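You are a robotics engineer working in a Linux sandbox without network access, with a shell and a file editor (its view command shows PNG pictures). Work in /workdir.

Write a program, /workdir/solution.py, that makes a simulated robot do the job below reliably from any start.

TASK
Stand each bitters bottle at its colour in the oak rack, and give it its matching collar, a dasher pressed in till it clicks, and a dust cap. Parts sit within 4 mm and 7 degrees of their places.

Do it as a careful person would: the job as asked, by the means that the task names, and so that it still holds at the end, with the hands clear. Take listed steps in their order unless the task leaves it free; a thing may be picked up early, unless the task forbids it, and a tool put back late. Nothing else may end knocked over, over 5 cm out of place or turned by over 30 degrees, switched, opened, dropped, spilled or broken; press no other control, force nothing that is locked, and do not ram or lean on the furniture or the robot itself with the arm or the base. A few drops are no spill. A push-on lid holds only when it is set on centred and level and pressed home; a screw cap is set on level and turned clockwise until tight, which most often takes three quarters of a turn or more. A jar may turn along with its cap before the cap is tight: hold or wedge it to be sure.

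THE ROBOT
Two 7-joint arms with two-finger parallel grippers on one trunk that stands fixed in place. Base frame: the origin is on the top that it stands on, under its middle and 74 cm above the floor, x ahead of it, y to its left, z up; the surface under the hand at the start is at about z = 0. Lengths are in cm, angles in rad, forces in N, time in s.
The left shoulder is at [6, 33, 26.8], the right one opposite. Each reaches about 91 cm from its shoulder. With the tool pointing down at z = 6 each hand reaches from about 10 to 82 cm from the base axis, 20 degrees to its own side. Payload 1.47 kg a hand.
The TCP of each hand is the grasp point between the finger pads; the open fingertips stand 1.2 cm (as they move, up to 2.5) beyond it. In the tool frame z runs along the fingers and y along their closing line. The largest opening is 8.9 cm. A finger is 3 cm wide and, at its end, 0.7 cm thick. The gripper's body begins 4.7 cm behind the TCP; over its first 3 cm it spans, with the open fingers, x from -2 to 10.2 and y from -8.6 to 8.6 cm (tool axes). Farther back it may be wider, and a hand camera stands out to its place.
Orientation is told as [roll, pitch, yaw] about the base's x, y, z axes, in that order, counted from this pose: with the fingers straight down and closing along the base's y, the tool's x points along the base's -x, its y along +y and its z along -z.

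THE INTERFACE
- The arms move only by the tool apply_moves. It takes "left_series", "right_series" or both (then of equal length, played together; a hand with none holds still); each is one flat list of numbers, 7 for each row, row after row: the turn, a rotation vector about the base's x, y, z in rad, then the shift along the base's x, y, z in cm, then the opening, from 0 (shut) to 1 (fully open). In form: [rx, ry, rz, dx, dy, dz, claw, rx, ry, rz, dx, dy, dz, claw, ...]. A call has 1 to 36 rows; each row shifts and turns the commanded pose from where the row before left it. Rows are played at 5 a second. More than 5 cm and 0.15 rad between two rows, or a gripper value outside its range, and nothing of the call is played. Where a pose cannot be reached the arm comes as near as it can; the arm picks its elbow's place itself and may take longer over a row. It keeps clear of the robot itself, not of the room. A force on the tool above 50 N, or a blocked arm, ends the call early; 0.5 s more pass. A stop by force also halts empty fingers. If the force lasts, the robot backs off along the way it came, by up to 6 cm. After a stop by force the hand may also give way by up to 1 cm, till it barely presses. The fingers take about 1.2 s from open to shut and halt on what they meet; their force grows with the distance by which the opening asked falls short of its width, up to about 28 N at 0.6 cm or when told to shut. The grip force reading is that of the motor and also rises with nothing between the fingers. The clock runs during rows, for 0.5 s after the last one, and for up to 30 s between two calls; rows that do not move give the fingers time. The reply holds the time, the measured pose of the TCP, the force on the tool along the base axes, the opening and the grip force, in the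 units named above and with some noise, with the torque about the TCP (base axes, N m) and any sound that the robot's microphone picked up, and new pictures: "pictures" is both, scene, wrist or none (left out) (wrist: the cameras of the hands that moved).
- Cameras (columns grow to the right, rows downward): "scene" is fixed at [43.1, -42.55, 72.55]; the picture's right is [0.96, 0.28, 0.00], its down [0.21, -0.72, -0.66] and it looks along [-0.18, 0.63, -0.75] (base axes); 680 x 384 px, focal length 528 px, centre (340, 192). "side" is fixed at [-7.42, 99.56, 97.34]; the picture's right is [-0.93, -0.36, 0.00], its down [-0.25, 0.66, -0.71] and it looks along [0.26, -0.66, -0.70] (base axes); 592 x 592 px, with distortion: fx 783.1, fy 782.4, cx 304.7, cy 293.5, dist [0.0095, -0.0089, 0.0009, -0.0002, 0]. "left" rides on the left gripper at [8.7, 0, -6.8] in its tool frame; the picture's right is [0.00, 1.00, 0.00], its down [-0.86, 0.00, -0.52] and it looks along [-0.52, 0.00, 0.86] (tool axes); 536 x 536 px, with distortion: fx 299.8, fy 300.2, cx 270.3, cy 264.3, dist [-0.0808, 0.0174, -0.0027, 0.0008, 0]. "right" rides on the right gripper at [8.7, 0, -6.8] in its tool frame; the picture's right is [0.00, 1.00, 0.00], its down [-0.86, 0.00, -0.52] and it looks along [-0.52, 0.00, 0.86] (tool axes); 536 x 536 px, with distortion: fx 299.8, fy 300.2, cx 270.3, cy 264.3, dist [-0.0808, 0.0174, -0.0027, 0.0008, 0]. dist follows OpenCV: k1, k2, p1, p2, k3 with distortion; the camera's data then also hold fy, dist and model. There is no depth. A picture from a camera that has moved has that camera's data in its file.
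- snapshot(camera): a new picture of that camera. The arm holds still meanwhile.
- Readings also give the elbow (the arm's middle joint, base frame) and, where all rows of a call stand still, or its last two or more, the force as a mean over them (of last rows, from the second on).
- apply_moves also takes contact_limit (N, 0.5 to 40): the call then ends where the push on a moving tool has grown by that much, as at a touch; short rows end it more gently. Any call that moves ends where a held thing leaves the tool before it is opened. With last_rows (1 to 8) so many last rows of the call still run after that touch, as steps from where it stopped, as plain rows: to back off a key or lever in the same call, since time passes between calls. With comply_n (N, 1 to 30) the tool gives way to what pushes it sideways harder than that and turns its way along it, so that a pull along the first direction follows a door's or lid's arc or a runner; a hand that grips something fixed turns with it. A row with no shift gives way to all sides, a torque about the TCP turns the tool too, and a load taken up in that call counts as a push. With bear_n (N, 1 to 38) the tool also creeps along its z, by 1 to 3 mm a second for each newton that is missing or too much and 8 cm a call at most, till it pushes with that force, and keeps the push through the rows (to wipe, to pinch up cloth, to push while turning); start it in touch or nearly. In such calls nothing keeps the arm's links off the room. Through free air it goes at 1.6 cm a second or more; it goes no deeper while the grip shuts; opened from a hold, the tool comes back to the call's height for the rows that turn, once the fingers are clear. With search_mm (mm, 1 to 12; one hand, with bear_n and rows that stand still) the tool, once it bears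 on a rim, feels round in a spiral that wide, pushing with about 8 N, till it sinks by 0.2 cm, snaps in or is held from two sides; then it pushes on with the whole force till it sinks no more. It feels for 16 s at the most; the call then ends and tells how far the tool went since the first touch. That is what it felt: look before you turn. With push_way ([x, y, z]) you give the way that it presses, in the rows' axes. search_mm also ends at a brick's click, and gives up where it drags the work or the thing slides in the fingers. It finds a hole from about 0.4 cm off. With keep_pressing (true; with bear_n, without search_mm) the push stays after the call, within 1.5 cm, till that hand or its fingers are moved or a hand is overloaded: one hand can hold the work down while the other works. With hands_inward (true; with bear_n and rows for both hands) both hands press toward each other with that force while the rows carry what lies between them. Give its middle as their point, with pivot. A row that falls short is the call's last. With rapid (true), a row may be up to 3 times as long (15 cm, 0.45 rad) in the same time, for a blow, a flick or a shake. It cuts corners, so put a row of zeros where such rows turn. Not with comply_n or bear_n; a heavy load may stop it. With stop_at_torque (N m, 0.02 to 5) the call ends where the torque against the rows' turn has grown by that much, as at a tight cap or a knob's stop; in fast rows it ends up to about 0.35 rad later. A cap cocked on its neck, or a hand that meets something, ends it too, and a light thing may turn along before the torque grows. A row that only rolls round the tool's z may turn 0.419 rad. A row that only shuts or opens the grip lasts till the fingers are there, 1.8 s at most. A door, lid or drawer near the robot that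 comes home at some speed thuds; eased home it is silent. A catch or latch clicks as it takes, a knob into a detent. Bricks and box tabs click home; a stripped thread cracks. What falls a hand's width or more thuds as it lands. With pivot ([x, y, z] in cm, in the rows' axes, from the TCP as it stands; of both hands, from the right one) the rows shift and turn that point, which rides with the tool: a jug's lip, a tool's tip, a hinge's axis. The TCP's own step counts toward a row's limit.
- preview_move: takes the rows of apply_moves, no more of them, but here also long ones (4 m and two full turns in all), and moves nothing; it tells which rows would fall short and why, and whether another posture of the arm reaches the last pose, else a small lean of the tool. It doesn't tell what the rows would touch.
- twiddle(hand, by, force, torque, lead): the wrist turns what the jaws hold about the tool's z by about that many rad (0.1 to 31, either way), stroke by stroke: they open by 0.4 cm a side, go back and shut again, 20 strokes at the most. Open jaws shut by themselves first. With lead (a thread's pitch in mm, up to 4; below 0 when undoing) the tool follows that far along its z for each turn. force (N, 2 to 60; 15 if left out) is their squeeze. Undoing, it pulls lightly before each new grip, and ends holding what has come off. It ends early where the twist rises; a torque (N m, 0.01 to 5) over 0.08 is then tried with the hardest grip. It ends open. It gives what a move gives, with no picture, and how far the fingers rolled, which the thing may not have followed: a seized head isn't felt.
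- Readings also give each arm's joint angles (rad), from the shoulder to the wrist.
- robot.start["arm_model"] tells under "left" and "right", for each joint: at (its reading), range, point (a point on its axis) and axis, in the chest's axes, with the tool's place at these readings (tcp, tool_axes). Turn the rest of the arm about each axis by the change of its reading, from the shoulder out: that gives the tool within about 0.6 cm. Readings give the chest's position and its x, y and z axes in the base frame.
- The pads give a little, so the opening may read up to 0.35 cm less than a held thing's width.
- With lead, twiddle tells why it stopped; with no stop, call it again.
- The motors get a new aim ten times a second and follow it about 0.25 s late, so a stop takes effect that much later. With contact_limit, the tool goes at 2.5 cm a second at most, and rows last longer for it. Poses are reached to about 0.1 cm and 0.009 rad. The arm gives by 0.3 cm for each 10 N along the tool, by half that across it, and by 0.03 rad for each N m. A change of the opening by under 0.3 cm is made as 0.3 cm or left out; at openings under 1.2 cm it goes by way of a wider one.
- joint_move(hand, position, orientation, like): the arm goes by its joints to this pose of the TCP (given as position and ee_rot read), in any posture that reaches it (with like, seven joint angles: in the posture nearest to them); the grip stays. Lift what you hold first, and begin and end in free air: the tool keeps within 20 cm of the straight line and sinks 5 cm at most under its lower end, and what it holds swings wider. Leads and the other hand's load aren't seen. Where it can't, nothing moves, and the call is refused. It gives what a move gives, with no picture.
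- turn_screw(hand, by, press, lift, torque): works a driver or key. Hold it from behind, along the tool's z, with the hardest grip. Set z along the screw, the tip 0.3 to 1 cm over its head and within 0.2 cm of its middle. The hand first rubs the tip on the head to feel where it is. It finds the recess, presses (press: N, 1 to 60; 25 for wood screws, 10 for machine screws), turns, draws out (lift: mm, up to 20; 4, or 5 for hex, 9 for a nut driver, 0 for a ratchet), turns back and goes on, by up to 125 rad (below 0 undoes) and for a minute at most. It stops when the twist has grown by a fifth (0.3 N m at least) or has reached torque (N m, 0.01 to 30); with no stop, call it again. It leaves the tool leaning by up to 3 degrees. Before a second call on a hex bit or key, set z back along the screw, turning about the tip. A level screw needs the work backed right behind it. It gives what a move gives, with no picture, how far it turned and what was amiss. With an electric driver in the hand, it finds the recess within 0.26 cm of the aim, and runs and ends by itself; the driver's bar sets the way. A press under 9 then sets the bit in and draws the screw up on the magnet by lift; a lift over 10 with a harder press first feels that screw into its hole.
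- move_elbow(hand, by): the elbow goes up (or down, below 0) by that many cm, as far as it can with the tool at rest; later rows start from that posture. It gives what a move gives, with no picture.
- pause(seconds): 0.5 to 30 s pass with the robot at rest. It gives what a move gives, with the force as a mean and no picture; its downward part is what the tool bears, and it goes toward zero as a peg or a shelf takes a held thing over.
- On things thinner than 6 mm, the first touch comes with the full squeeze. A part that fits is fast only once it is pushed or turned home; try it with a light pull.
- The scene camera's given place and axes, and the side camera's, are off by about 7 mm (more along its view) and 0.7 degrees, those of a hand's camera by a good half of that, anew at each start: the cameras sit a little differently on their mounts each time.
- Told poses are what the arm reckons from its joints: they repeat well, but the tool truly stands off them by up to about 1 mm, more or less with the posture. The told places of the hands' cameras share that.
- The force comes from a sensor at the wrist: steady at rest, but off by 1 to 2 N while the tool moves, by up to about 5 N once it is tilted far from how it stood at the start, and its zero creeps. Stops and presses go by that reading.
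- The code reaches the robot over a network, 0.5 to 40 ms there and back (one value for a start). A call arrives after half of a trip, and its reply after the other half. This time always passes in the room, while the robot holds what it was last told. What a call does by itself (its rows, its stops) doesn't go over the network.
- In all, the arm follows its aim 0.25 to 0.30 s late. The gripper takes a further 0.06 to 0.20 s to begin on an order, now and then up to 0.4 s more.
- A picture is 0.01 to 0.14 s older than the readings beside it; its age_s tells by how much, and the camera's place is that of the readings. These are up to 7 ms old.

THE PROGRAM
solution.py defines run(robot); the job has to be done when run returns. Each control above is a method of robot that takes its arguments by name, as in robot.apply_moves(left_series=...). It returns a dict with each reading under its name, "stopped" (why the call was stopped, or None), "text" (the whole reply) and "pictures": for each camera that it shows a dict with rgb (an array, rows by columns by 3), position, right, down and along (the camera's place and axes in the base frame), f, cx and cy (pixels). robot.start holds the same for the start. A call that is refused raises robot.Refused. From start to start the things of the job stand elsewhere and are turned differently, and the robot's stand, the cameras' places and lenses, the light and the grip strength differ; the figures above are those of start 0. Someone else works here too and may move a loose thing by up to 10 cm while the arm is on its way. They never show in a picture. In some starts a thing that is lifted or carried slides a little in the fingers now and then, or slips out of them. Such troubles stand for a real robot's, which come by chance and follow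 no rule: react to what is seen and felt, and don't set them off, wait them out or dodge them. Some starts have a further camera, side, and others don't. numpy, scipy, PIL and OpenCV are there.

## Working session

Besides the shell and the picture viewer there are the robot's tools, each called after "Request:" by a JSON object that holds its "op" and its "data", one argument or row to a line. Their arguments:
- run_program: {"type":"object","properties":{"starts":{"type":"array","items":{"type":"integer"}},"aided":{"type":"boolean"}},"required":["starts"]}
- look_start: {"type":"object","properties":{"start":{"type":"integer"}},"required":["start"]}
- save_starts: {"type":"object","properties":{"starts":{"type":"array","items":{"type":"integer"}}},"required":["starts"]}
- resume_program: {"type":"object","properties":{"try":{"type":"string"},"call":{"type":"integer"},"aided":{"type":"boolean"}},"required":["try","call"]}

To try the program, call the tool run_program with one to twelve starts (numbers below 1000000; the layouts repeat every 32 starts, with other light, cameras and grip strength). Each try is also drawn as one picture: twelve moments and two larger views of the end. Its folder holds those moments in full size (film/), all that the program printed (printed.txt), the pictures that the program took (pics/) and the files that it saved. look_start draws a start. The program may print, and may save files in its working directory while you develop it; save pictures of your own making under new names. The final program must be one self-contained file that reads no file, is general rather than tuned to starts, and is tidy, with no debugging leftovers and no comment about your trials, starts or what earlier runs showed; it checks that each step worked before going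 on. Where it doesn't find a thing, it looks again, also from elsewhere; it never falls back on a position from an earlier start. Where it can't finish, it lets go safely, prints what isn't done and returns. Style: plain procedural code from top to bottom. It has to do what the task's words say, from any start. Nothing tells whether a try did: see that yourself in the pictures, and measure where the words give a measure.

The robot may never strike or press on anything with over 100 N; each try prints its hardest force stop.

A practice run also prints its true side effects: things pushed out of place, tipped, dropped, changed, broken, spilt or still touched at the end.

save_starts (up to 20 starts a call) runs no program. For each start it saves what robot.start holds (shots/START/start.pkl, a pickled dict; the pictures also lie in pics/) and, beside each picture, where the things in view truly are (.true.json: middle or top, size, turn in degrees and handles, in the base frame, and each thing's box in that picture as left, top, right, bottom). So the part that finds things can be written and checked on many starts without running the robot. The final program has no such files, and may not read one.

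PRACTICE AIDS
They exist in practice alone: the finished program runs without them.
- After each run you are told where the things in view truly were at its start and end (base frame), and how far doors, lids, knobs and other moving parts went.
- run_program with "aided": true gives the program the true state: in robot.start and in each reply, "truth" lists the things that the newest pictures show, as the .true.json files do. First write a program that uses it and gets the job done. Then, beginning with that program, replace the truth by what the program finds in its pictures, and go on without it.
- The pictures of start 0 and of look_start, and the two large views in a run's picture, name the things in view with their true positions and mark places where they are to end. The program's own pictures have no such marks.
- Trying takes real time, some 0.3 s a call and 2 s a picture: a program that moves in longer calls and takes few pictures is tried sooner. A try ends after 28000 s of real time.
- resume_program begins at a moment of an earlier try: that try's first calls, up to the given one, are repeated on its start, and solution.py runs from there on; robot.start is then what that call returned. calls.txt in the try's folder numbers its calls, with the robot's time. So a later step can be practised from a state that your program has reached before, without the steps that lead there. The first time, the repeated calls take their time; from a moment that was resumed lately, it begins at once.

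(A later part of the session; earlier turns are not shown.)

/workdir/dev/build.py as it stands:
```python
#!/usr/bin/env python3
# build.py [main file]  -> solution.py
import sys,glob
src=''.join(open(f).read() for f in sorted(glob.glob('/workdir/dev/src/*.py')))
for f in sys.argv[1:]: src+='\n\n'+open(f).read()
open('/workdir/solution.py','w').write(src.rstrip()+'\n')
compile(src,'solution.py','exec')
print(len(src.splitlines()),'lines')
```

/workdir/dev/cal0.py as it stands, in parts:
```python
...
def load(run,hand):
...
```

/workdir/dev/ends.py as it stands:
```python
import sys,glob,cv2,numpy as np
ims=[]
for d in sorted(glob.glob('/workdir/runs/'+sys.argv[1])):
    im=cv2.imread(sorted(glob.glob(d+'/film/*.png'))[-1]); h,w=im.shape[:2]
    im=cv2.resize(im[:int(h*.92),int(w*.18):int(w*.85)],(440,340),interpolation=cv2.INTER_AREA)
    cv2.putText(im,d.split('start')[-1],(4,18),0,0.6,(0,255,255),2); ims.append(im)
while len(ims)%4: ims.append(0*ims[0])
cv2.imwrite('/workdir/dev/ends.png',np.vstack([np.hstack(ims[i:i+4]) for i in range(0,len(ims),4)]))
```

Request:
{"op": "run_program", "data": {
  "starts": [1012,1013,1014,1015,1016,1017,1018,1019,1020,1021,1022,1023]
}}

```text
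start 1012: the program ran to its end; ended at 897 s after 536 calls; force stops 0; side effects: none; picture: runs/031_start1012/film.png
truly, at the start (base frame, cm): oak bitters rack middle [45.5, 9.2, 1.7], turned -90.0 degrees; red bitters bottle middle [25.0, -1.8, 5.2], turned -122.0 degrees; red collar middle [34.5, 15.5, 2.5], turned -90.0 degrees; black dust cap middle [24.4, 40.2, 1.1], turned -53.0 degrees; orange bitters bottle middle [33.6, -9.3, 5.2], turned -13.0 degrees; orange collar middle [36.0, 34.3, 2.5], turned -34.0 degrees; black dust cap middle [14.1, 25.7, 1.1], turned -107.0 degrees; yellow bitters bottle middle [11.1, 9.2, 5.2], turned 134.0 degrees; yellow collar middle [34.5, 9.5, 2.5], turned -90.0 degrees; black dust cap middle [16.3, 18.3, 1.1], turned 56.0 degrees; green bitters bottle middle [12.3, -8.1, 5.2], turned -30.0 degrees; green collar middle [36.6, 22.2, 2.5], turned -71.0 degrees; black dust cap middle [22.7, 12.3, 2.9], turned 115.0 degrees; purple bitters bottle middle [33.8, 1.3, 5.2], turned -148.0 degrees; purple collar middle [34.5, 27.5, 2.5], turned -90.0 degrees; black dust cap middle [21.0, 5.5, 1.1], turned -17.0 degrees
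truly, at the end (base frame, cm): oak bitters rack middle [45.6, 9.2, 1.7], turned -90.0 degrees; red bitters bottle middle [46.6, 22.4, 6.4], turned -77.0 degrees; red collar middle [46.6, 22.4, 9.9], turned -76.0 degrees; black dust cap middle [46.7, 22.4, 13.7], turned -82.0 degrees; orange bitters bottle middle [46.6, 15.8, 6.4], turned 17.0 degrees; orange collar middle [46.6, 15.8, 9.9], turned -64.0 degrees; black dust cap middle [46.4, -4.1, 13.7], turned -167.0 degrees; yellow bitters bottle middle [46.5, 9.1, 6.4], turned 178.0 degrees; yellow collar middle [46.5, 9.1, 9.9], turned -75.0 degrees; black dust cap middle [46.5, 9.2, 13.7], turned 86.0 degrees; green bitters bottle middle [46.5, 2.5, 6.4], turned 13.0 degrees; green collar middle [46.5, 2.5, 9.9], turned -86.0 degrees; black dust cap middle [46.6, 15.9, 13.7], turned 148.0 degrees; purple bitters bottle middle [46.4, -4.1, 6.4], turned -147.0 degrees; purple collar middle [46.4, -4.1, 9.9], turned -120.0 degrees; black dust cap middle [46.5, 2.5, 13.7], turned 13.0 degrees
All five bottles are complete.

start 1013: the program ran to its end; ended at 933 s after 541 calls; force stops 0; side effects: none; picture: runs/031_start1013/film.png
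truly, at the start (base frame, cm): oak bitters rack middle [44.5, 13.0, 1.7], turned -90.0 degrees; red bitters bottle middle [25.5, -5.9, 5.2], turned -18.0 degrees; red collar middle [34.5, 15.5, 2.5], turned -90.0 degrees; black dust cap middle [19.5, 36.5, 1.1], turned -85.0 degrees; orange bitters bottle middle [34.7, -9.3, 5.2], turned 38.0 degrees; orange collar middle [39.8, 35.5, 0.7], turned -124.0 degrees; black dust cap middle [19.3, 29.7, 1.1], turned 79.0 degrees; yellow bitters bottle middle [20.6, 3.0, 5.2], turned -91.0 degrees; yellow collar middle [34.5, 9.5, 2.5], turned -90.0 degrees; black dust cap middle [16.4, 24.1, 1.1], turned 75.0 degrees; green bitters bottle middle [11.6, 6.7, 5.2], turned -64.0 degrees; green collar middle [34.5, 21.5, 2.5], turned -90.0 degrees; black dust cap middle [22.8, 13.4, 2.9], turned -156.0 degrees; purple bitters bottle middle [33.6, -1.3, 5.2], turned -87.0 degrees; purple collar middle [36.1, 27.5, 2.5], turned 13.0 degrees; black dust cap middle [23.5, 9.5, 2.9], turned -90.0 degrees
truly, at the end (base frame, cm): oak bitters rack middle [44.5, 13.0, 1.7], turned -90.0 degrees; red bitters bottle middle [45.4, 26.2, 6.4], turned 42.0 degrees; red collar middle [45.5, 26.2, 9.9], turned -60.0 degrees; black dust cap middle [45.5, -0.3, 13.7], turned -160.0 degrees; orange bitters bottle middle [45.4, 19.6, 6.4], turned 84.0 degrees; orange collar middle [45.5, 19.5, 9.9], turned -154.0 degrees; black dust cap middle [45.5, 12.9, 13.7], turned 64.0 degrees; yellow bitters bottle middle [45.4, 13.0, 6.4], turned -60.0 degrees; yellow collar middle [45.5, 12.9, 9.9], turned -74.0 degrees; black dust cap middle [45.5, 6.4, 13.7], turned 63.0 degrees; green bitters bottle middle [45.5, 6.4, 6.4], turned -20.0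 degrees; green collar middle [45.5, 6.4, 9.9], turned -104.0 degrees; black dust cap middle [45.4, 19.6, 13.7], turned -126.0 degrees; purple bitters bottle middle [45.4, -0.3, 6.4], turned -73.0 degrees; purple collar middle [45.4, -0.3, 9.9], turned -19.0 degrees; black dust cap middle [45.4, 26.3, 13.7], turned -45.0 degrees
All five bottles are complete.

start 1014: the program ran to its end; ended at 1315 s after 722 calls; force stops 0; side effects: none; picture: runs/031_start1014/film.png
truly, at the start (base frame, cm): oak bitters rack middle [43.9, 16.0, 1.7], turned -90.0 degrees; red bitters bottle middle [29.1, -2.8, 5.2], turned -91.0 degrees; red collar middle [34.5, 15.5, 2.5], turned -90.0 degrees; black dust cap middle [23.5, 33.5, 2.9], turned -90.0 degrees; orange bitters bottle middle [46.7, -8.2, 5.2], turned -117.0 degrees; orange collar middle [34.5, 33.5, 2.5], turned -90.0 degrees; black dust cap middle [17.5, 30.7, 1.1], turned -86.0 degrees; yellow bitters bottle middle [16.3, 7.6, 5.2], turned -96.0 degrees; yellow collar middle [30.9, 3.7, 0.7], turned 101.0 degrees; black dust cap middle [14.3, 22.8, 1.1], turned -21.0 degrees; green bitters bottle middle [27.5, -9.6, 5.2], turned 53.0 degrees; green collar middle [33.6, 20.9, 2.5], turned 67.0 degrees; black dust cap middle [14.2, 12.6, 1.1], turned 163.0 degrees; purple bitters bottle middle [35.8, -1.9, 5.2], turned -95.0 degrees; purple collar middle [34.5, 27.5, 2.5], turned -90.0 degrees; black dust cap middle [18.5, 2.7, 1.1], turned 28.0 degrees
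truly, at the end (base frame, cm): oak bitters rack middle [43.9, 16.0, 1.7], turned -90.0 degrees; red bitters bottle middle [44.8, 29.2, 6.4], turned -46.0 degrees; red collar middle [44.9, 29.2, 9.9], turned -61.0 degrees; black dust cap middle [44.8, 29.2, 13.7], turned -90.0 degrees; orange bitters bottle middle [44.8, 22.7, 6.4], turned -86.0 degrees; orange collar middle [44.9, 22.7, 9.9], turned -105.0 degrees; black dust cap middle [44.9, 22.6, 13.7], turned -101.0 degrees; yellow bitters bottle middle [44.9, 16.0, 6.4], turned -52.0 degrees; yellow collar middle [44.9, 16.0, 9.9], turned 132.0 degrees; black dust cap middle [44.8, 9.4, 13.7], turned 9.0 degrees; green bitters bottle middle [44.8, 9.4, 6.4], turned 83.0 degrees; green collar middle [44.9, 9.4, 9.9], turned 49.0 degrees; black dust cap middle [44.9, 16.0, 13.7], turned 174.0 degrees; purple bitters bottle middle [44.9, 2.8, 6.4], turned -79.0 degrees; purple collar middle [45.0, 2.8, 9.9], turned -120.0 degrees; black dust cap middle [44.9, 2.9, 13.7], turned 58.0 degrees
All five bottles are complete.
On the way: a part slipped out of the fingers; something was heard to fall.

start 1015: the program ran to its end; ended at 966 s after 568 calls; force stops 0; side effects: none; picture: runs/031_start1015/film.png
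truly, at the start (base frame, cm): oak bitters rack middle [46.1, 24.4, 1.7], turned -87.0 degrees; red bitters bottle middle [27.7, 10.0, 5.2], turned 179.0 degrees; red collar middle [36.3, 26.5, 2.5], turned -90.0 degrees; black dust cap middle [19.1, 41.7, 1.1], turned 166.0 degrees; orange bitters bottle middle [27.9, 2.2, 5.2], turned -88.0 degrees; orange collar middle [36.2, 44.5, 2.5], turned -90.0 degrees; black dust cap middle [16.1, 36.3, 1.1], turned -113.0 degrees; yellow bitters bottle middle [21.0, 12.2, 5.2], turned 121.0 degrees; yellow collar middle [36.4, 20.5, 2.5], turned -90.0 degrees; black dust cap middle [16.0, 33.1, 0.9], turned 74.0 degrees; green bitters bottle middle [7.2, 12.5, 5.2], turned 10.0 degrees; green collar middle [36.3, 32.5, 2.5], turned -90.0 degrees; black dust cap middle [16.3, 23.4, 1.1], turned 126.0 degrees; purple bitters bottle middle [37.1, 10.0, 5.2], turned -103.0 degrees; purple collar middle [36.2, 38.5, 2.5], turned -90.0 degrees; black dust cap middle [13.9, 12.5, 1.1], turned -19.0 degrees
truly, at the end (base frame, cm): oak bitters rack middle [46.1, 24.4, 1.7], turned -87.0 degrees; red bitters bottle middle [46.4, 37.7, 6.4], turned -121.0 degrees; red collar middle [46.5, 37.7, 9.9], turned -74.0 degrees; black dust cap middle [47.4, 17.7, 13.7], turned 90.0 degrees; orange bitters bottle middle [46.8, 31.0, 6.4], turned -28.0 degrees; orange collar middle [46.8, 31.0, 9.9], turned -120.0 degrees; black dust cap middle [47.7, 11.2, 13.7], turned 154.0 degrees; yellow bitters bottle middle [47.1, 24.4, 6.4], turned 165.0 degrees; yellow collar middle [47.2, 24.4, 9.9], turned -90.0 degrees; black dust cap middle [46.4, 37.6, 13.7], turned 5.0 degrees; green bitters bottle middle [47.4, 17.8, 6.4], turned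 70.0 degrees; green collar middle [47.4, 17.7, 9.9], turned -104.0 degrees; black dust cap middle [46.7, 31.0, 13.7], turned 141.0 degrees; purple bitters bottle middle [47.6, 11.3, 6.4], turned -88.0 degrees; purple collar middle [47.7, 11.3, 9.9], turned -134.0 degrees; black dust cap middle [47.1, 24.4, 13.7], turned 41.0 degrees
All five bottles are complete.

start 1016: the program ran to its end; ended at 1111 s after 627 calls; force stops 0; side effects: none; picture: runs/031_start1016/film.png
truly, at the start (base frame, cm): oak bitters rack middle [45.8, 15.0, 1.7], turned -89.0 degrees; red bitters bottle middle [29.2, -4.5, 5.2], turned -5.0 degrees; red collar middle [34.7, 17.3, 2.5], turned -92.0 degrees; black dust cap middle [15.6, 31.1, 1.1], turned 69.0 degrees; orange bitters bottle middle [39.6, -7.3, 5.2], turned -4.0 degrees; orange collar middle [35.4, 35.3, 2.5], turned -92.0 degrees; black dust cap middle [20.5, 28.6, 0.8], turned 105.0 degrees; yellow bitters bottle middle [19.6, 1.5, 5.2], turned 44.0 degrees; yellow collar middle [39.4, 11.9, 0.7], turned -82.0 degrees; black dust cap middle [21.7, 22.2, 2.9], turned 105.0 degrees; green bitters bottle middle [21.1, -6.1, 5.2], turned -155.0 degrees; green collar middle [35.0, 23.3, 2.5], turned -92.0 degrees; black dust cap middle [24.6, 15.0, 2.9], turned -134.0 degrees; purple bitters bottle middle [35.2, 2.6, 5.2], turned -101.0 degrees; purple collar middle [35.3, 27.8, 2.5], turned -107.0 degrees; black dust cap middle [16.2, 8.7, 1.1], turned 72.0 degrees
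truly, at the end (base frame, cm): oak bitters rack middle [45.8, 15.0, 1.7], turned -89.0 degrees; red bitters bottle middle [46.4, 28.1, 6.4], turned 56.0 degrees; red collar middle [46.5, 28.1, 9.9], turned -77.0 degrees; black dust cap middle [46.6, 21.6, 13.7], turned 53.0 degrees; orange bitters bottle middle [46.6, 21.6, 6.4], turned 26.0 degrees; orange collar middle [46.6, 21.6, 9.9], turned -107.0 degrees; black dust cap middle [46.4, 28.2, 13.7], turned 179.0 degrees; yellow bitters bottle middle [46.7, 15.0, 6.4], turned 89.0 degrees; yellow collar middle [46.8, 15.0, 9.9], turned -53.0 degrees; black dust cap middle [46.7, 15.0, 13.7], turned 120.0 degrees; green bitters bottle middle [46.8, 8.4, 6.4], turned -111.0 degrees; green collar middle [46.9, 8.3, 9.9], turned -107.0 degrees; black dust cap middle [47.1, 1.7, 13.7], turned -134.0 degrees; purple bitters bottle middle [47.1, 1.7, 6.4], turned -86.0 degrees; purple collar middle [47.1, 1.7, 9.9], turned -136.0 degrees; black dust cap middle [46.9, 8.4, 13.7], turned 103.0 degrees
All five bottles are complete.

start 1017: the program ran to its end; ended at 928 s after 542 calls; force stops 0; side effects: none; picture: runs/031_start1017/film.png
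truly, at the start (base frame, cm): oak bitters rack middle [44.4, 13.6, 1.7], turned -89.0 degrees; red bitters bottle middle [29.6, -0.6, 5.2], turned -137.0 degrees; red collar middle [34.5, 15.5, 2.5], turned -90.0 degrees; black dust cap middle [22.2, 32.0, 2.9], turned -29.0 degrees; orange bitters bottle middle [35.4, -9.5, 5.2], turned 118.0 degrees; orange collar middle [39.3, 36.8, 0.7], turned -120.0 degrees; black dust cap middle [21.3, 28.4, 2.9], turned 134.0 degrees; yellow bitters bottle middle [27.4, -10.6, 5.2], turned -25.0 degrees; yellow collar middle [34.5, 9.5, 2.5], turned -90.0 degrees; black dust cap middle [19.0, 20.8, 1.1], turned 105.0 degrees; green bitters bottle middle [16.4, -10.1, 5.2], turned 49.0 degrees; green collar middle [35.8, 20.4, 2.5], turned 159.0 degrees; black dust cap middle [20.2, 12.5, 1.1], turned -153.0 degrees; purple bitters bottle middle [36.5, -0.8, 5.2], turned -90.0 degrees; purple collar middle [36.7, 30.5, 2.5], turned 97.0 degrees; black dust cap middle [23.5, 9.5, 2.9], turned -90.0 degrees
truly, at the end (base frame, cm): oak bitters rack middle [44.4, 13.6, 1.7], turned -89.0 degrees; red bitters bottle middle [45.2, 26.8, 6.4], turned -91.0 degrees; red collar middle [45.3, 26.8, 9.9], turned -59.0 degrees; black dust cap middle [45.5, 6.9, 13.7], turned -45.0 degrees; orange bitters bottle middle [45.3, 20.2, 6.4], turned 163.0 degrees; orange collar middle [45.4, 20.1, 9.9], turned -150.0 degrees; black dust cap middle [45.5, 0.4, 13.7], turned 15.0 degrees; yellow bitters bottle middle [45.3, 13.5, 6.4], turned 21.0 degrees; yellow collar middle [45.4, 13.4, 9.9], turned -76.0 degrees; black dust cap middle [45.3, 26.8, 13.7], turned 135.0 degrees; green bitters bottle middle [45.4, 6.9, 6.4], turned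 94.0 degrees; green collar middle [45.5, 6.9, 9.9], turned 144.0 degrees; black dust cap middle [45.4, 20.1, 13.7], turned -108.0 degrees; purple bitters bottle middle [45.5, 0.4, 6.4], turned -76.0 degrees; purple collar middle [45.6, 0.3, 9.9], turned 70.0 degrees; black dust cap middle [45.3, 13.5, 13.7], turned -60.0 degrees
All five bottles are complete.

start 1018: the program ran to its end; ended at 947 s after 554 calls; force stops 0; side effects: none; picture: runs/031_start1018/film.png
truly, at the start (base frame, cm): oak bitters rack middle [44.9, 12.8, 1.7], turned -89.0 degrees; red bitters bottle middle [29.5, -2.8, 5.2], turned -90.0 degrees; red collar middle [34.5, 15.5, 2.5], turned -90.0 degrees; black dust cap middle [20.1, 38.4, 1.1], turned 44.0 degrees; orange bitters bottle middle [34.6, -9.9, 5.2], turned 144.0 degrees; orange collar middle [34.6, 35.2, 2.5], turned 88.0 degrees; black dust cap middle [19.7, 30.2, 1.1], turned -87.0 degrees; yellow bitters bottle middle [21.9, 1.2, 5.2], turned -90.0 degrees; yellow collar middle [38.5, 9.9, 0.7], turned -26.0 degrees; black dust cap middle [14.0, 22.8, 1.1], turned 6.0 degrees; green bitters bottle middle [11.9, 0.0, 5.2], turned -10.0 degrees; green collar middle [33.7, 20.2, 2.5], turned -97.0 degrees; black dust cap middle [18.4, 15.1, 1.1], turned -163.0 degrees; purple bitters bottle middle [36.1, 2.5, 5.2], turned -101.0 degrees; purple collar middle [34.5, 27.5, 2.5], turned -90.0 degrees; black dust cap middle [17.9, 11.6, 1.1], turned -65.0 degrees
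truly, at the end (base frame, cm): oak bitters rack middle [44.9, 12.8, 1.7], turned -89.0 degrees; red bitters bottle middle [45.7, 26.1, 6.4], turned -46.0 degrees; red collar middle [45.8, 26.1, 9.9], turned -61.0 degrees; black dust cap middle [46.0, -0.4, 13.7], turned -2.0 degrees; orange bitters bottle middle [45.8, 19.4, 6.4], turned -172.0 degrees; orange collar middle [45.9, 19.4, 9.9], turned 58.0 degrees; black dust cap middle [45.9, 6.1, 13.7], turned -117.0 degrees; yellow bitters bottle middle [45.9, 12.8, 6.4], turned -60.0 degrees; yellow collar middle [46.0, 12.8, 9.9], turned 19.0 degrees; black dust cap middle [45.8, 19.4, 13.7], turned 20.0 degrees; green bitters bottle middle [45.9, 6.2, 6.4], turned -10.0 degrees; green collar middle [46.0, 6.1, 9.9], turned -113.0 degrees; black dust cap middle [45.7, 26.1, 13.7], turned -148.0 degrees; purple bitters bottle middle [46.0, -0.3, 6.4], turned -100.0 degrees; purple collar middle [46.1, -0.3, 9.9], turned -106.0 degrees; black dust cap middle [46.0, 12.7, 13.7], turned -35.0 degrees
All five bottles are complete.

start 1019: the program ran to its end; ended at 887 s after 534 calls; force stops 0; side effects: none; picture: runs/031_start1019/film.png
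truly, at the start (base frame, cm): oak bitters rack middle [40.7, 29.5, 1.7], turned -91.0 degrees; red bitters bottle middle [19.3, 12.6, 5.2], turned -95.0 degrees; red collar middle [31.4, 29.3, 2.5], turned -89.0 degrees; black dust cap middle [11.3, 47.0, 1.1], turned -81.0 degrees; orange bitters bottle middle [30.6, 8.3, 5.2], turned 77.0 degrees; orange collar middle [26.6, 53.7, 0.7], turned 173.0 degrees; black dust cap middle [9.9, 42.9, 1.1], turned -43.0 degrees; yellow bitters bottle middle [6.2, 9.3, 5.2], turned 141.0 degrees; yellow collar middle [31.4, 23.3, 2.5], turned -89.0 degrees; black dust cap middle [22.4, 31.3, 2.9], turned 2.0 degrees; green bitters bottle middle [17.8, 5.6, 5.2], turned 89.0 degrees; green collar middle [31.3, 35.3, 2.5], turned -89.0 degrees; black dust cap middle [21.9, 26.8, 2.9], turned 94.0 degrees; purple bitters bottle middle [28.8, 15.9, 5.2], turned -76.0 degrees; purple collar middle [31.0, 42.6, 2.5], turned -58.0 degrees; black dust cap middle [15.7, 19.4, 1.1], turned 148.0 degrees
truly, at the end (base frame, cm): oak bitters rack middle [40.7, 29.5, 1.7], turned -91.0 degrees; red bitters bottle middle [42.0, 42.7, 6.4], turned -19.0 degrees; red collar middle [42.0, 42.7, 9.9], turned -58.0 degrees; black dust cap middle [41.9, 42.7, 13.7], turned -111.0 degrees; orange bitters bottle middle [41.9, 36.1, 6.4], turned 122.0 degrees; orange collar middle [41.9, 36.1, 9.9], turned 128.0 degrees; black dust cap middle [41.9, 36.2, 13.7], turned -88.0 degrees; yellow bitters bottle middle [41.7, 29.5, 6.4], turned -128.0 degrees; yellow collar middle [41.7, 29.6, 9.9], turned -73.0 degrees; black dust cap middle [41.5, 22.9, 13.7], turned -73.0 degrees; green bitters bottle middle [41.5, 22.9, 6.4], turned 149.0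 degrees; green collar middle [41.5, 22.9, 9.9], turned -105.0 degrees; black dust cap middle [41.4, 16.3, 13.7], turned 109.0 degrees; purple bitters bottle middle [41.4, 16.3, 6.4], turned -61.0 degrees; purple collar middle [41.4, 16.3, 9.9], turned -102.0 degrees; black dust cap middle [41.7, 29.6, 13.7], turned -166.0 degrees
All five bottles are complete.

start 1020: the program ran to its end; ended at 1244 s after 688 calls; force stops 0; side effects: none; picture: runs/031_start1020/film.png
truly, at the start (base frame, cm): oak bitters rack middle [46.1, 24.2, 1.7], turned -89.0 degrees; red bitters bottle middle [24.3, 5.9, 5.2], turned -23.0 degrees; red collar middle [35.5, 23.7, 2.5], turned -180.0 degrees; black dust cap middle [18.5, 42.5, 0.8], turned -108.0 degrees; orange bitters bottle middle [29.0, -0.6, 5.2], turned -166.0 degrees; orange collar middle [35.5, 49.6, 1.5], turned -28.0 degrees; black dust cap middle [17.8, 40.6, 0.8], turned 151.0 degrees; yellow bitters bottle middle [9.7, 8.6, 5.2], turned 180.0 degrees; yellow collar middle [33.5, 19.4, 2.5], turned 172.0 degrees; black dust cap middle [15.1, 30.4, 1.1], turned -139.0 degrees; green bitters bottle middle [16.3, 14.0, 5.2], turned 1.0 degrees; green collar middle [33.4, 33.8, 2.5], turned -90.0 degrees; black dust cap middle [18.7, 24.5, 1.1], turned 65.0 degrees; purple bitters bottle middle [35.8, 9.9, 5.2], turned -99.0 degrees; purple collar middle [33.4, 39.8, 2.5], turned -90.0 degrees; black dust cap middle [20.9, 19.6, 2.9], turned -113.0 degrees
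truly, at the end (base frame, cm): oak bitters rack middle [46.1, 24.2, 1.7], turned -89.0 degrees; red bitters bottle middle [46.8, 37.4, 6.4], turned 38.0 degrees; red collar middle [46.8, 37.5, 9.9], turned -150.0 degrees; black dust cap middle [46.8, 37.4, 13.7], turned 29.0 degrees; orange bitters bottle middle [47.0, 30.9, 6.4], turned -106.0 degrees; orange collar middle [47.0, 30.8, 9.9], turned -77.0 degrees; black dust cap middle [46.9, 30.9, 13.7], turned -90.0 degrees; yellow bitters bottle middle [47.1, 24.1, 6.4], turned -120.0 degrees; yellow collar middle [47.1, 24.1, 9.9], turned -172.0 degrees; black dust cap middle [47.4, 11.0, 13.7], turned -169.0 degrees; green bitters bottle middle [47.2, 17.5, 6.4], turned 31.0 degrees; green collar middle [47.2, 17.5, 9.9], turned -106.0 degrees; black dust cap middle [47.0, 24.2, 13.7], turned 51.0 degrees; purple bitters bottle middle [47.3, 11.0, 6.4], turned -83.0 degrees; purple collar middle [47.3, 11.0, 9.9], turned -135.0 degrees; black dust cap middle [47.2, 17.6, 13.7], turned -83.0 degrees
All five bottles are complete.

start 1021: the program ran to its end; ended at 1106 s after 633 calls; force stops 0; side effects: none; picture: runs/031_start1021/film.png
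truly, at the start (base frame, cm): oak bitters rack middle [44.5, 23.0, 1.7], turned -90.0 degrees; red bitters bottle middle [32.3, 0.9, 5.2], turned -11.0 degrees; red collar middle [36.6, 24.7, 2.5], turned -32.0 degrees; black dust cap middle [16.2, 44.1, 1.1], turned 120.0 degrees; orange bitters bottle middle [29.2, 7.2, 5.2], turned -99.0 degrees; orange collar middle [38.8, 43.3, 0.7], turned 112.0 degrees; black dust cap middle [19.1, 40.3, 1.1], turned 154.0 degrees; yellow bitters bottle middle [15.6, 15.7, 5.2], turned 29.0 degrees; yellow collar middle [38.0, 18.7, 1.4], turned 92.0 degrees; black dust cap middle [16.5, 28.7, 1.1], turned 5.0 degrees; green bitters bottle middle [25.1, -0.2, 5.2], turned 29.0 degrees; green collar middle [34.5, 31.5, 2.5], turned -90.0 degrees; black dust cap middle [17.6, 23.8, 1.1], turned -95.0 degrees; purple bitters bottle middle [35.5, 8.0, 5.2], turned -3.0 degrees; purple collar middle [34.5, 37.5, 2.5], turned -90.0 degrees; black dust cap middle [25.1, 17.7, 2.9], turned -133.0 degrees
truly, at the end (base frame, cm): oak bitters rack middle [44.5, 23.0, 1.7], turned -90.0 degrees; red bitters bottle middle [45.5, 36.1, 6.4], turned 49.0 degrees; red collar middle [45.5, 36.2, 9.9], turned -15.0 degrees; black dust cap middle [45.5, 23.0, 13.7], turned 45.0 degrees; orange bitters bottle middle [45.4, 29.6, 6.4], turned -54.0 degrees; orange collar middle [45.5, 29.7, 9.9], turned 96.0 degrees; black dust cap middle [45.4, 9.8, 13.7], turned 109.0 degrees; yellow bitters bottle middle [45.5, 22.9, 6.4], turned 59.0 degrees; yellow collar middle [45.6, 22.9, 9.9], turned -94.0 degrees; black dust cap middle [45.4, 29.6, 13.7], turned -11.0 degrees; green bitters bottle middle [45.4, 16.4, 6.4], turned 59.0 degrees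; green collar middle [45.5, 16.4, 9.9], turned -106.0 degrees; black dust cap middle [45.5, 16.4, 13.7], turned -80.0 degrees; purple bitters bottle middle [45.5, 9.8, 6.4], turned 12.0 degrees; purple collar middle [45.5, 9.7, 9.9], turned -135.0 degrees; black dust cap middle [45.4, 36.2, 13.7], turned -88.0 degrees
All five bottles are complete.

start 1022: the program ran to its end; ended at 925 s after 561 calls; force stops 0; side effects: none; picture: runs/031_start1022/film.png
truly, at the start (base frame, cm): oak bitters rack middle [45.9, 15.0, 1.7], turned -91.0 degrees; red bitters bottle middle [29.0, -10.4, 5.2], turned 98.0 degrees; red collar middle [33.8, 13.9, 2.5], turned -90.0 degrees; black dust cap middle [16.4, 36.0, 1.1], turned -5.0 degrees; orange bitters bottle middle [36.6, -9.3, 5.2], turned -66.0 degrees; orange collar middle [37.3, 36.3, 0.7], turned 179.0 degrees; black dust cap middle [16.6, 25.7, 1.1], turned 137.0 degrees; yellow bitters bottle middle [11.0, 11.5, 5.2], turned -174.0 degrees; yellow collar middle [33.0, 9.1, 2.5], turned -24.0 degrees; black dust cap middle [17.4, 21.0, 1.1], turned -18.0 degrees; green bitters bottle middle [16.1, -9.2, 5.2], turned -38.0 degrees; green collar middle [33.8, 19.9, 2.5], turned -90.0 degrees; black dust cap middle [14.9, 16.8, 1.1], turned 128.0 degrees; purple bitters bottle middle [30.3, 0.2, 5.2], turned -77.0 degrees; purple collar middle [32.9, 27.4, 2.5], turned -119.0 degrees; black dust cap middle [16.8, 11.4, 1.1], turned 178.0 degrees
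truly, at the end (base frame, cm): oak bitters rack middle [45.9, 15.0, 1.7], turned -91.0 degrees; red bitters bottle middle [47.0, 28.1, 6.4], turned 158.0 degrees; red collar middle [47.1, 28.1, 9.9], turned -60.0 degrees; black dust cap middle [47.1, 28.1, 13.7], turned -64.0 degrees; orange bitters bottle middle [46.9, 21.5, 6.4], turned -21.0 degrees; orange collar middle [47.0, 21.4, 9.9], turned 164.0 degrees; black dust cap middle [46.9, 21.5, 13.7], turned 122.0 degrees; yellow bitters bottle middle [46.8, 15.0, 6.4], turned -111.0 degrees; yellow collar middle [46.9, 14.9, 9.9], turned -9.0 degrees; black dust cap middle [46.7, 1.7, 13.7], turned -89.0 degrees; green bitters bottle middle [46.8, 8.4, 6.4], turned 8.0 degrees; green collar middle [46.9, 8.3, 9.9], turned -90.0 degrees; black dust cap middle [46.8, 8.4, 13.7], turned 159.0 degrees; purple bitters bottle middle [46.7, 1.7, 6.4], turned -62.0 degrees; purple collar middle [46.7, 1.7, 9.9], turned -148.0 degrees; black dust cap middle [46.8, 15.0, 13.7], turned -137.0 degrees
All five bottles are complete.
On the way: a part slipped out of the fingers.

start 1023: the program ran to its end; ended at 982 s after 563 calls; force stops 0; side effects: none; picture: runs/031_start1023/film.png
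truly, at the start (base frame, cm): oak bitters rack middle [46.3, 17.0, 1.7], turned -88.0 degrees; red bitters bottle middle [25.5, -7.6, 5.2], turned -26.0 degrees; red collar middle [34.5, 15.5, 2.5], turned -90.0 degrees; black dust cap middle [24.8, 31.0, 2.9], turned 16.0 degrees; orange bitters bottle middle [40.5, -4.7, 5.2], turned 87.0 degrees; orange collar middle [35.9, 32.3, 2.5], turned -67.0 degrees; black dust cap middle [20.2, 25.7, 1.1], turned 178.0 degrees; yellow bitters bottle middle [9.3, 6.2, 5.2], turned 84.0 degrees; yellow collar middle [36.2, 9.6, 2.5], turned 89.0 degrees; black dust cap middle [18.2, 20.1, 1.1], turned -150.0 degrees; green bitters bottle middle [11.0, -1.5, 5.2], turned -15.0 degrees; green collar middle [34.5, 21.5, 2.5], turned -90.0 degrees; black dust cap middle [16.4, 14.9, 1.1], turned -35.0 degrees; purple bitters bottle middle [33.3, -3.7, 5.2], turned -6.0 degrees; purple collar middle [34.5, 27.5, 2.5], turned -90.0 degrees; black dust cap middle [17.0, 6.9, 1.1], turned -99.0 degrees
truly, at the end (base frame, cm): oak bitters rack middle [46.3, 17.0, 1.7], turned -88.0 degrees; red bitters bottle middle [46.7, 30.3, 6.4], turned 35.0 degrees; red collar middle [46.8, 30.3, 9.9], turned -47.0 degrees; black dust cap middle [47.2, 17.0, 13.7], turned 1.0 degrees; orange bitters bottle middle [47.0, 23.6, 6.4], turned 118.0 degrees; orange collar middle [47.0, 23.5, 9.9], turned -82.0 degrees; black dust cap middle [46.7, 30.3, 13.7], turned 178.0 degrees; yellow bitters bottle middle [47.2, 17.0, 6.4], turned 145.0 degrees; yellow collar middle [47.3, 17.0, 9.9], turned 104.0 degrees; black dust cap middle [47.7, 3.8, 13.7], turned -150.0 degrees; green bitters bottle middle [47.4, 10.4, 6.4], turned 46.0 degrees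; green collar middle [47.5, 10.4, 9.9], turned -90.0 degrees; black dust cap middle [47.0, 23.5, 13.7], turned 10.0 degrees; purple bitters bottle middle [47.7, 3.8, 6.4], turned 9.0 degrees; purple collar middle [47.7, 3.8, 9.9], turned -119.0 degrees; black dust cap middle [47.4, 10.4, 13.7], turned -55.0 degrees
All five bottles are complete.
```

```bash
cd /workdir/dev; python3 ends.py '031_*'; python3 - <<'EOF'
import cv2
im=cv2.imread('/workdir/dev/ends.png'); cv2.imwrite('/workdir/dev/ends_small.png',cv2.resize(im,None,fx=0.8,fy=0.8,interpolation=cv2.INTER_AREA))
EOF
```

```text
(no output)
```

View /workdir/dev/ends_small.png

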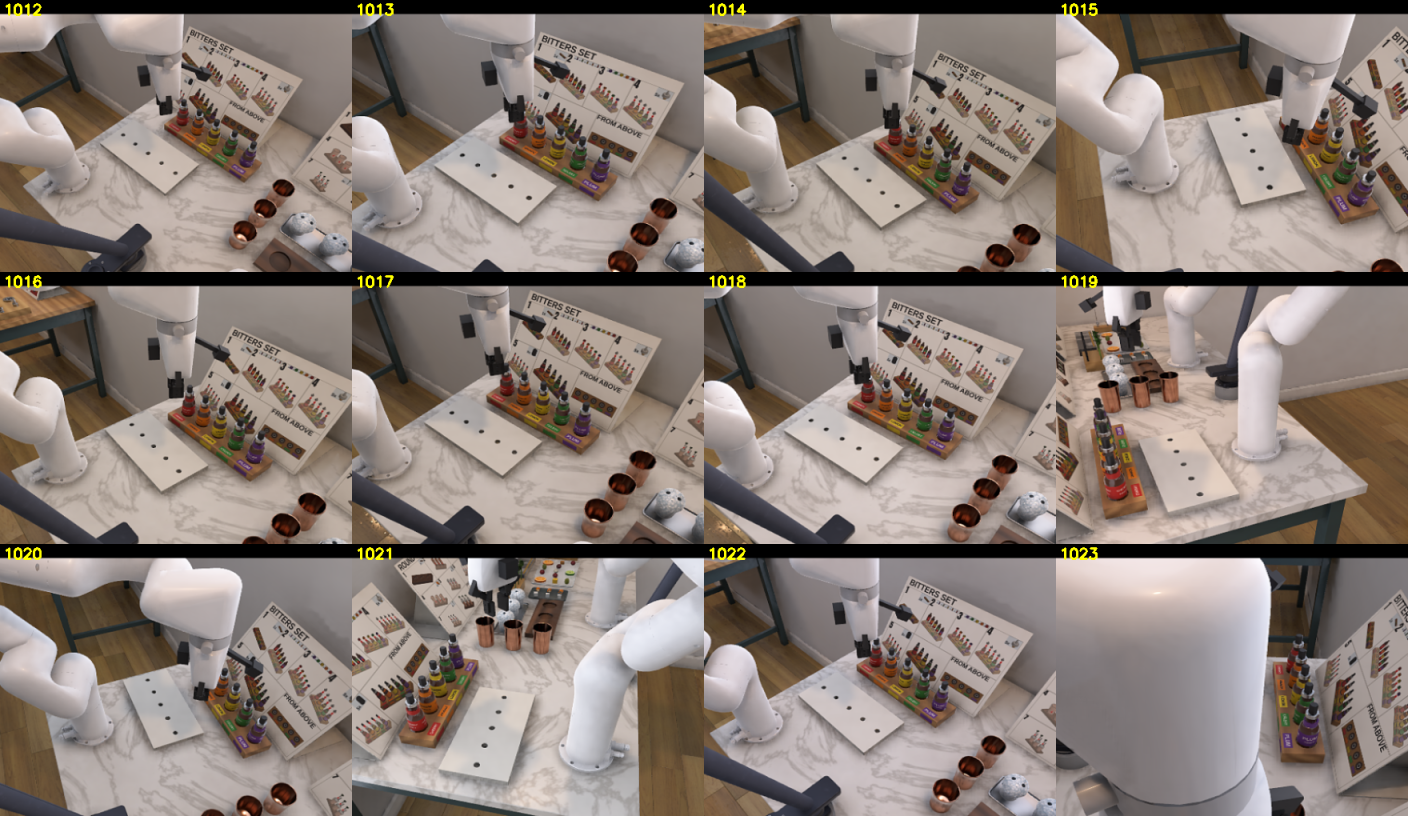

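View /workdir/runs/031_start1014/film.png

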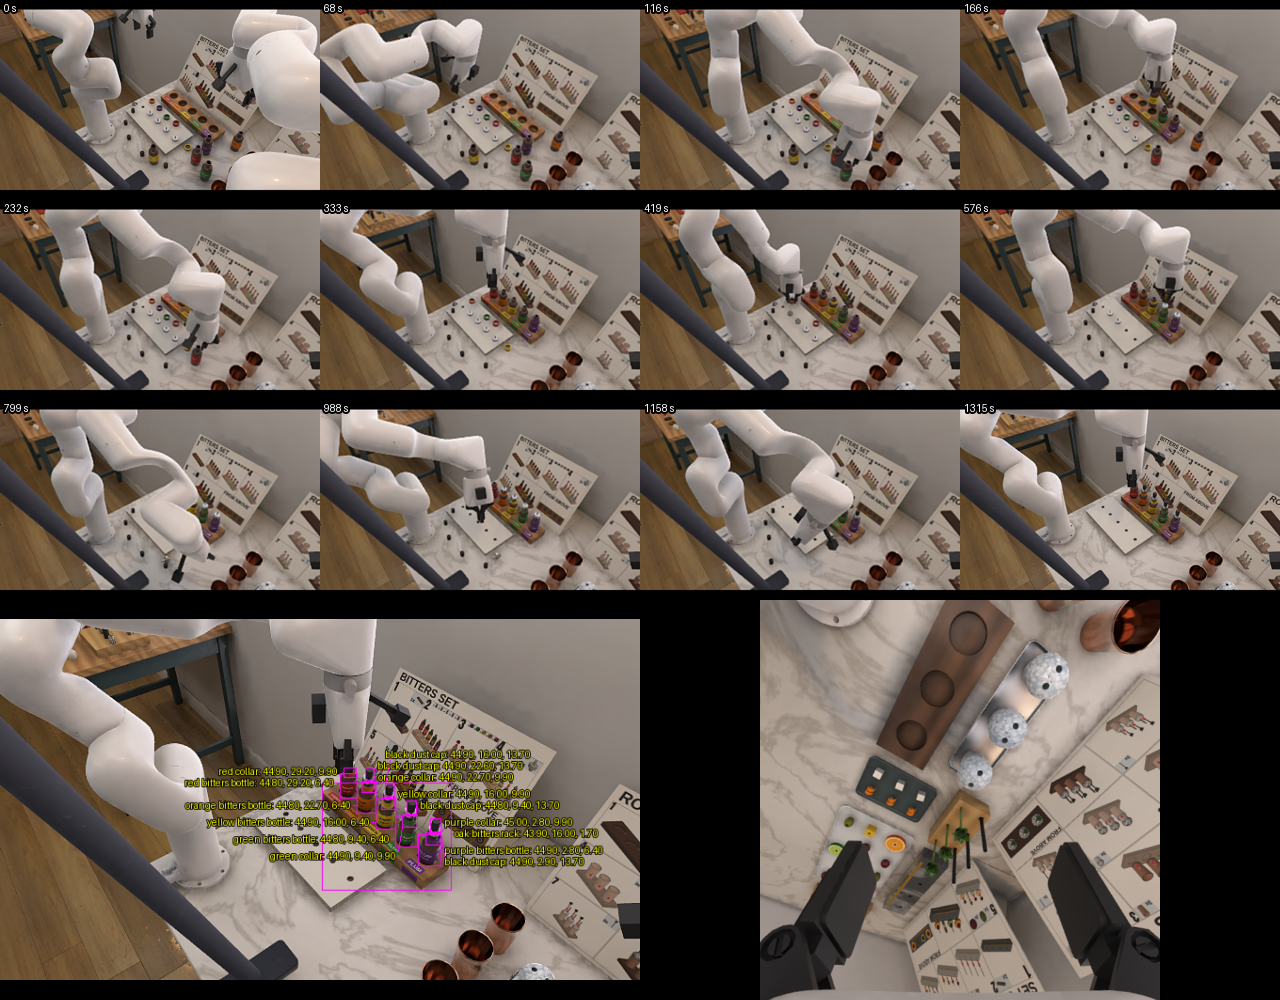

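```bash
cd /workdir/runs/031_start1014; python3 - <<'EOF'
import glob,json,cv2,numpy as np
F=sorted(glob.glob('pics/*_left.json'),key=lambda f:int(f.split('/')[1].split('_')[0]))
print(len(F), list(json.load(open(F[5])).keys()))
s=''
for k,f in enumerate(F):
    j=json.load(open(f)); p=j.get('position') or j.get('camera',{}).get('position')
    if 50<=k<=100: s+=f"{f.split('/')[1].split('_')[0]}:{p[0]:.0f},{p[1]:.0f},{p[2]:.0f} "
print(s)
ims=[cv2.resize(cv2.imread(f)[170:384,230:560],None,fx=1.5,fy=1.5,interpolation=cv2.INTER_CUBIC) for f in sorted(glob.glob('film/*.png'))[8:10]]
cv2.imwrite('/workdir/dev/a.png',np.hstack(ims))
EOF
```

```text
122 ['position', 'right', 'down', 'along', 'f', 'cx', 'cy', 'fy', 'dist', 'model', 'age_s']
371:37,32,15 380:53,18,26 388:53,18,26 407:37,26,15 416:51,29,26 423:51,29,26 444:29,52,7 458:35,-8,28 461:13,4,21 465:48,4,21 468:31,-22,21 471:32,-10,15 474:35,9,10 478:16,-3,10 487:28,-5,17 498:32,-9,28 501:37,14,21 505:12,-11,21 508:43,-17,21 511:55,9,28 514:32,4,21 517:50,30,21 520:50,-7,21 524:48,45,12 527:43,32,17 531:34,44,9 534:50,35,28 537:30,48,21 540:44,16,21 544:51,52,21 547:33,-0,10 550:33,-17,17 553:35,-20,28 556:40,3,21 559:14,-14,21 562:43,-24,25 565:23,-2,15 569:26,17,9 573:10,9,12 584:23,-1,28 588:27,22,21 591:13,-13,21 594:38,12,21 597:27,-3,15 600:30,16,9 604:12,9,9 613:12,7,9 623:46,33,29 630:48,37,26 655:10,3,14 662:37,-1,28 
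```

View /workdir/dev/a.png

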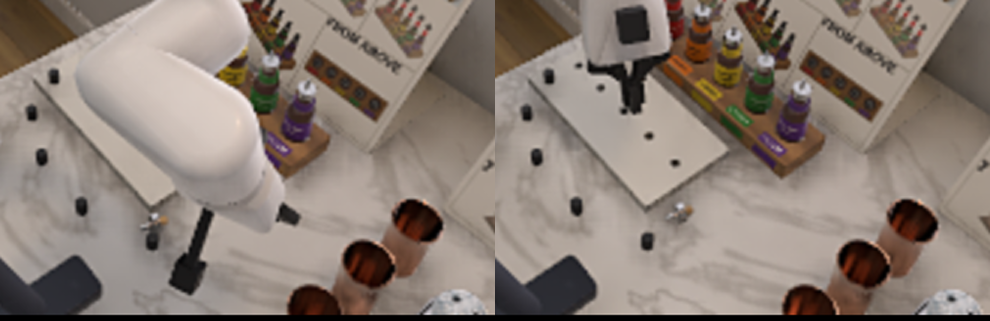

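```bash
cd /workdir/dev; python3 build.py x_dev.py; grep "dasher" ../runs/019_start22/trace.txt | grep -v "\] seat\|\] sits\|\] probe\|\] grip\|\] last" | tail -8 | cut -c1-170
```

```text
1666 lines
[783|443] pick views70-71 11s True dasher/cork@[28.95,27.49,2.53]as0.53 w2.55
[809|464] try kind=dasher colour=red attempt=0 part=dasher/cork@[26.99,37.47,1.48]a[-0.26,-0.79,0.56]s0.43
[809|464] examine views73-73 0s True dasher/cork@[26.99,37.47,1.48]a[-0.26,-0.79,0.56]s0.43
[830|475] pick views73-74 12s True dasher/cork@[26.98,37.49,1.48]a[-0.27,-0.77,0.57]s0.43 w2.55
[868|492] look_for views74-78 19s wanted {('cup', 'copper'): 1} odd: dasher/cork@[29.52,-3.35,1.26]a[-0.7,-0.71,-0.0]s0.50
[868|492] try kind=dasher colour=red attempt=1 part=dasher/cork@[29.52,-3.35,1.26]a[-0.7,-0.71,-0.0]s0.50
[894|502] examine views78-81 17s True dasher/cork@[29.52,-3.34,1.25]a[-0.71,-0.71,-0.0]s0.58
[919|514] pick views81-82 11s True dasher/cork@[29.5,-3.35,1.25]a[-0.71,-0.7,0.0]s0.58 w2.55
```

Request:
{"op": "run_program", "data": {
  "starts": [1014],
  "aided": true
}}

```text
start 1014: the program ran to its end; ended at 970 s after 577 calls; force stops 0; side effects: none; picture: runs/032_start1014/film.png
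truly, at the start (base frame, cm): oak bitters rack middle [43.9, 16.0, 1.7], turned -90.0 degrees; red bitters bottle middle [29.1, -2.8, 5.2], turned -91.0 degrees; red collar middle [34.5, 15.5, 2.5], turned -90.0 degrees; black dust cap middle [23.5, 33.5, 2.9], turned -90.0 degrees; orange bitters bottle middle [46.7, -8.2, 5.2], turned -117.0 degrees; orange collar middle [34.5, 33.5, 2.5], turned -90.0 degrees; black dust cap middle [17.5, 30.7, 1.1], turned -86.0 degrees; yellow bitters bottle middle [16.3, 7.6, 5.2], turned -96.0 degrees; yellow collar middle [30.9, 3.7, 0.7], turned 101.0 degrees; black dust cap middle [14.3, 22.8, 1.1], turned -21.0 degrees; green bitters bottle middle [27.5, -9.6, 5.2], turned 53.0 degrees; green collar middle [33.6, 20.9, 2.5], turned 67.0 degrees; black dust cap middle [14.2, 12.6, 1.1], turned 163.0 degrees; purple bitters bottle middle [35.8, -1.9, 5.2], turned -95.0 degrees; purple collar middle [34.5, 27.5, 2.5], turned -90.0 degrees; black dust cap middle [18.5, 2.7, 1.1], turned 28.0 degrees
truly, at the end (base frame, cm): oak bitters rack middle [43.9, 16.0, 1.7], turned -90.0 degrees; red bitters bottle middle [44.8, 29.2, 6.4], turned -47.0 degrees; red collar middle [44.9, 29.3, 9.9], turned -58.0 degrees; black dust cap middle [44.9, 2.8, 13.7], turned -134.0 degrees; orange bitters bottle middle [44.7, 22.6, 6.4], turned -86.0 degrees; orange collar middle [44.8, 22.6, 9.9], turned -105.0 degrees; black dust cap middle [45.0, 9.4, 13.7], turned -117.0 degrees; yellow bitters bottle middle [44.9, 16.1, 6.4], turned -51.0 degrees; yellow collar middle [44.9, 16.1, 9.9], turned 132.0 degrees; black dust cap middle [44.8, 22.6, 13.7], turned -6.0 degrees; green bitters bottle middle [44.9, 9.4, 6.4], turned 84.0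 degrees; green collar middle [45.0, 9.4, 9.9], turned 51.0 degrees; black dust cap middle [44.9, 16.0, 13.7], turned -152.0 degrees; purple bitters bottle middle [44.9, 2.8, 6.4], turned -80.0 degrees; purple collar middle [45.0, 2.8, 9.9], turned -130.0 degrees; black dust cap middle [44.9, 29.2, 13.7], turned 88.0 degrees
All five bottles are complete.
```

```bash
cd /workdir/dev; cp final_v10.py ../solution.py; awk -F'[][|]' '$3>430' ../runs/032_start1014/trace.txt | grep -v "push force\|  jm\|heard: snap\|\] seat \|\] sits \|\] probe \|\] press\|cap/black@[^ ]* *$\|kind=cap" | sed 's#/cork##g; s#cap/black@[^ ]*##g; s#wanted {[^}]*}##; s#kind=dasher colour=##; s#views[0-9-]* [0-9]*s##' | cut -c1-150 | head -32
```

```text
[728|433] last target=dasher@[26.36,37.84,1.49]a[-0.5,-0.67,0.55]s0.56 d=[0.0,0.0,0.0] r=[0.0,0.0,0.0]
[739|439] pick  True dasher@[26.38,37.83,1.48]a[-0.5,-0.67,0.55]s0.56 w2.55
[747|442] carry  True z[-0.24,-0.94,-0.26] x[0.06,0.25,-0.97]
[748|443] grip held=dasher@[44.72,29.31,17.47]as0.62 d=[-0.01,0.0,0.01] r=[-0.0,-0.0,0.0]
[780|469] plan hold=cost0.40 z[-0.26,-0.0,-0.97] x[0.97,0.0,-0.26] grip[0.36,0.0,3.16][-0.26,-0.0,-0.97] w1.7/3.1
[789|472] last target= d=[0.0,0.0,0.0] r=[0.0,0.0,0.0]
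[799|478] pick  True  w1.68
[804|480] carry  True z[-0.18,0.18,-0.97] x[0.68,-0.68,-0.26]
[805|481] grip held= d=[0.01,0.0,0.01] r=[-0.0,-0.0,0.0]
[816|490] plan hold=cost0.75 z[-0.48,0.13,-0.87] x[0.84,-0.22,-0.5] grip[0.7,0.0,3.32][-0.5,-0.0,-0.87] w1.7/3.1
[822|493] last target= d=[-0.1,0.0,0.0] r=[0.0,0.0,0.0]
[831|497] pick  True  w1.68
[835|499] carry  True z[-0.35,0.35,-0.87] x[0.61,-0.61,-0.5]
[836|500] grip held= d=[-0.01,-0.0,-0.02] r=[0.0,-0.0,-0.0]
[846|509] plan hold=cost0.30 z[-0.07,0.25,-0.97] x[0.25,-0.93,-0.26] grip[0.36,0.0,3.16][-0.26,-0.0,-0.97] w1.7/3.1
[854|512] last target= d=[0.1,0.1,0.0] r=[0.0,0.0,0.0]
[863|516] pick  True  w1.68
[867|518] carry  True z[-0.22,0.13,-0.97] x[0.84,-0.48,-0.26]
[868|519] grip held= d=[0.0,-0.0,0.01] r=[0.0,-0.0,-0.0]
[879|528] plan hold=cost0.76 z[-0.35,0.35,-0.87] x[0.61,-0.61,-0.5] grip[0.7,0.0,3.32][-0.5,-0.0,-0.87] w1.7/3.1
[885|531] last target= d=[-0.1,0.1,0.0] r=[0.0,0.0,0.0]
[895|537] pick  True  w1.68
[899|539] carry  True z[-0.43,0.25,-0.87] x[0.75,-0.43,-0.5]
[900|540] grip held= d=[-0.01,-0.0,-0.02] r=[-0.0,-0.0,0.0]
[911|549] plan hold=cost0.00 z[-0.0,-0.0,-1.0] x[-1.0,-0.0,0.0] grip[0.0,0.0,2.91][-0.0,0.0,-1.0] w1.7/3.1
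[922|552] last target= d=[0.1,0.1,0.0] r=[0.0,0.0,0.0]
[930|556] pick  True  w1.68
[935|558] carry  True z[-0.0,-0.0,-1.0] x[-0.5,-0.87,0.0]
[935|559] grip held= d=[0.0,-0.0,-0.01] r=[0.0,-1.0,0.0]
[966|575] inspect   odd: 
[970|577] end 891 {'red': 4, 'orange': 4, 'yellow': 4, 'green': 4, 'purple': 4}
```

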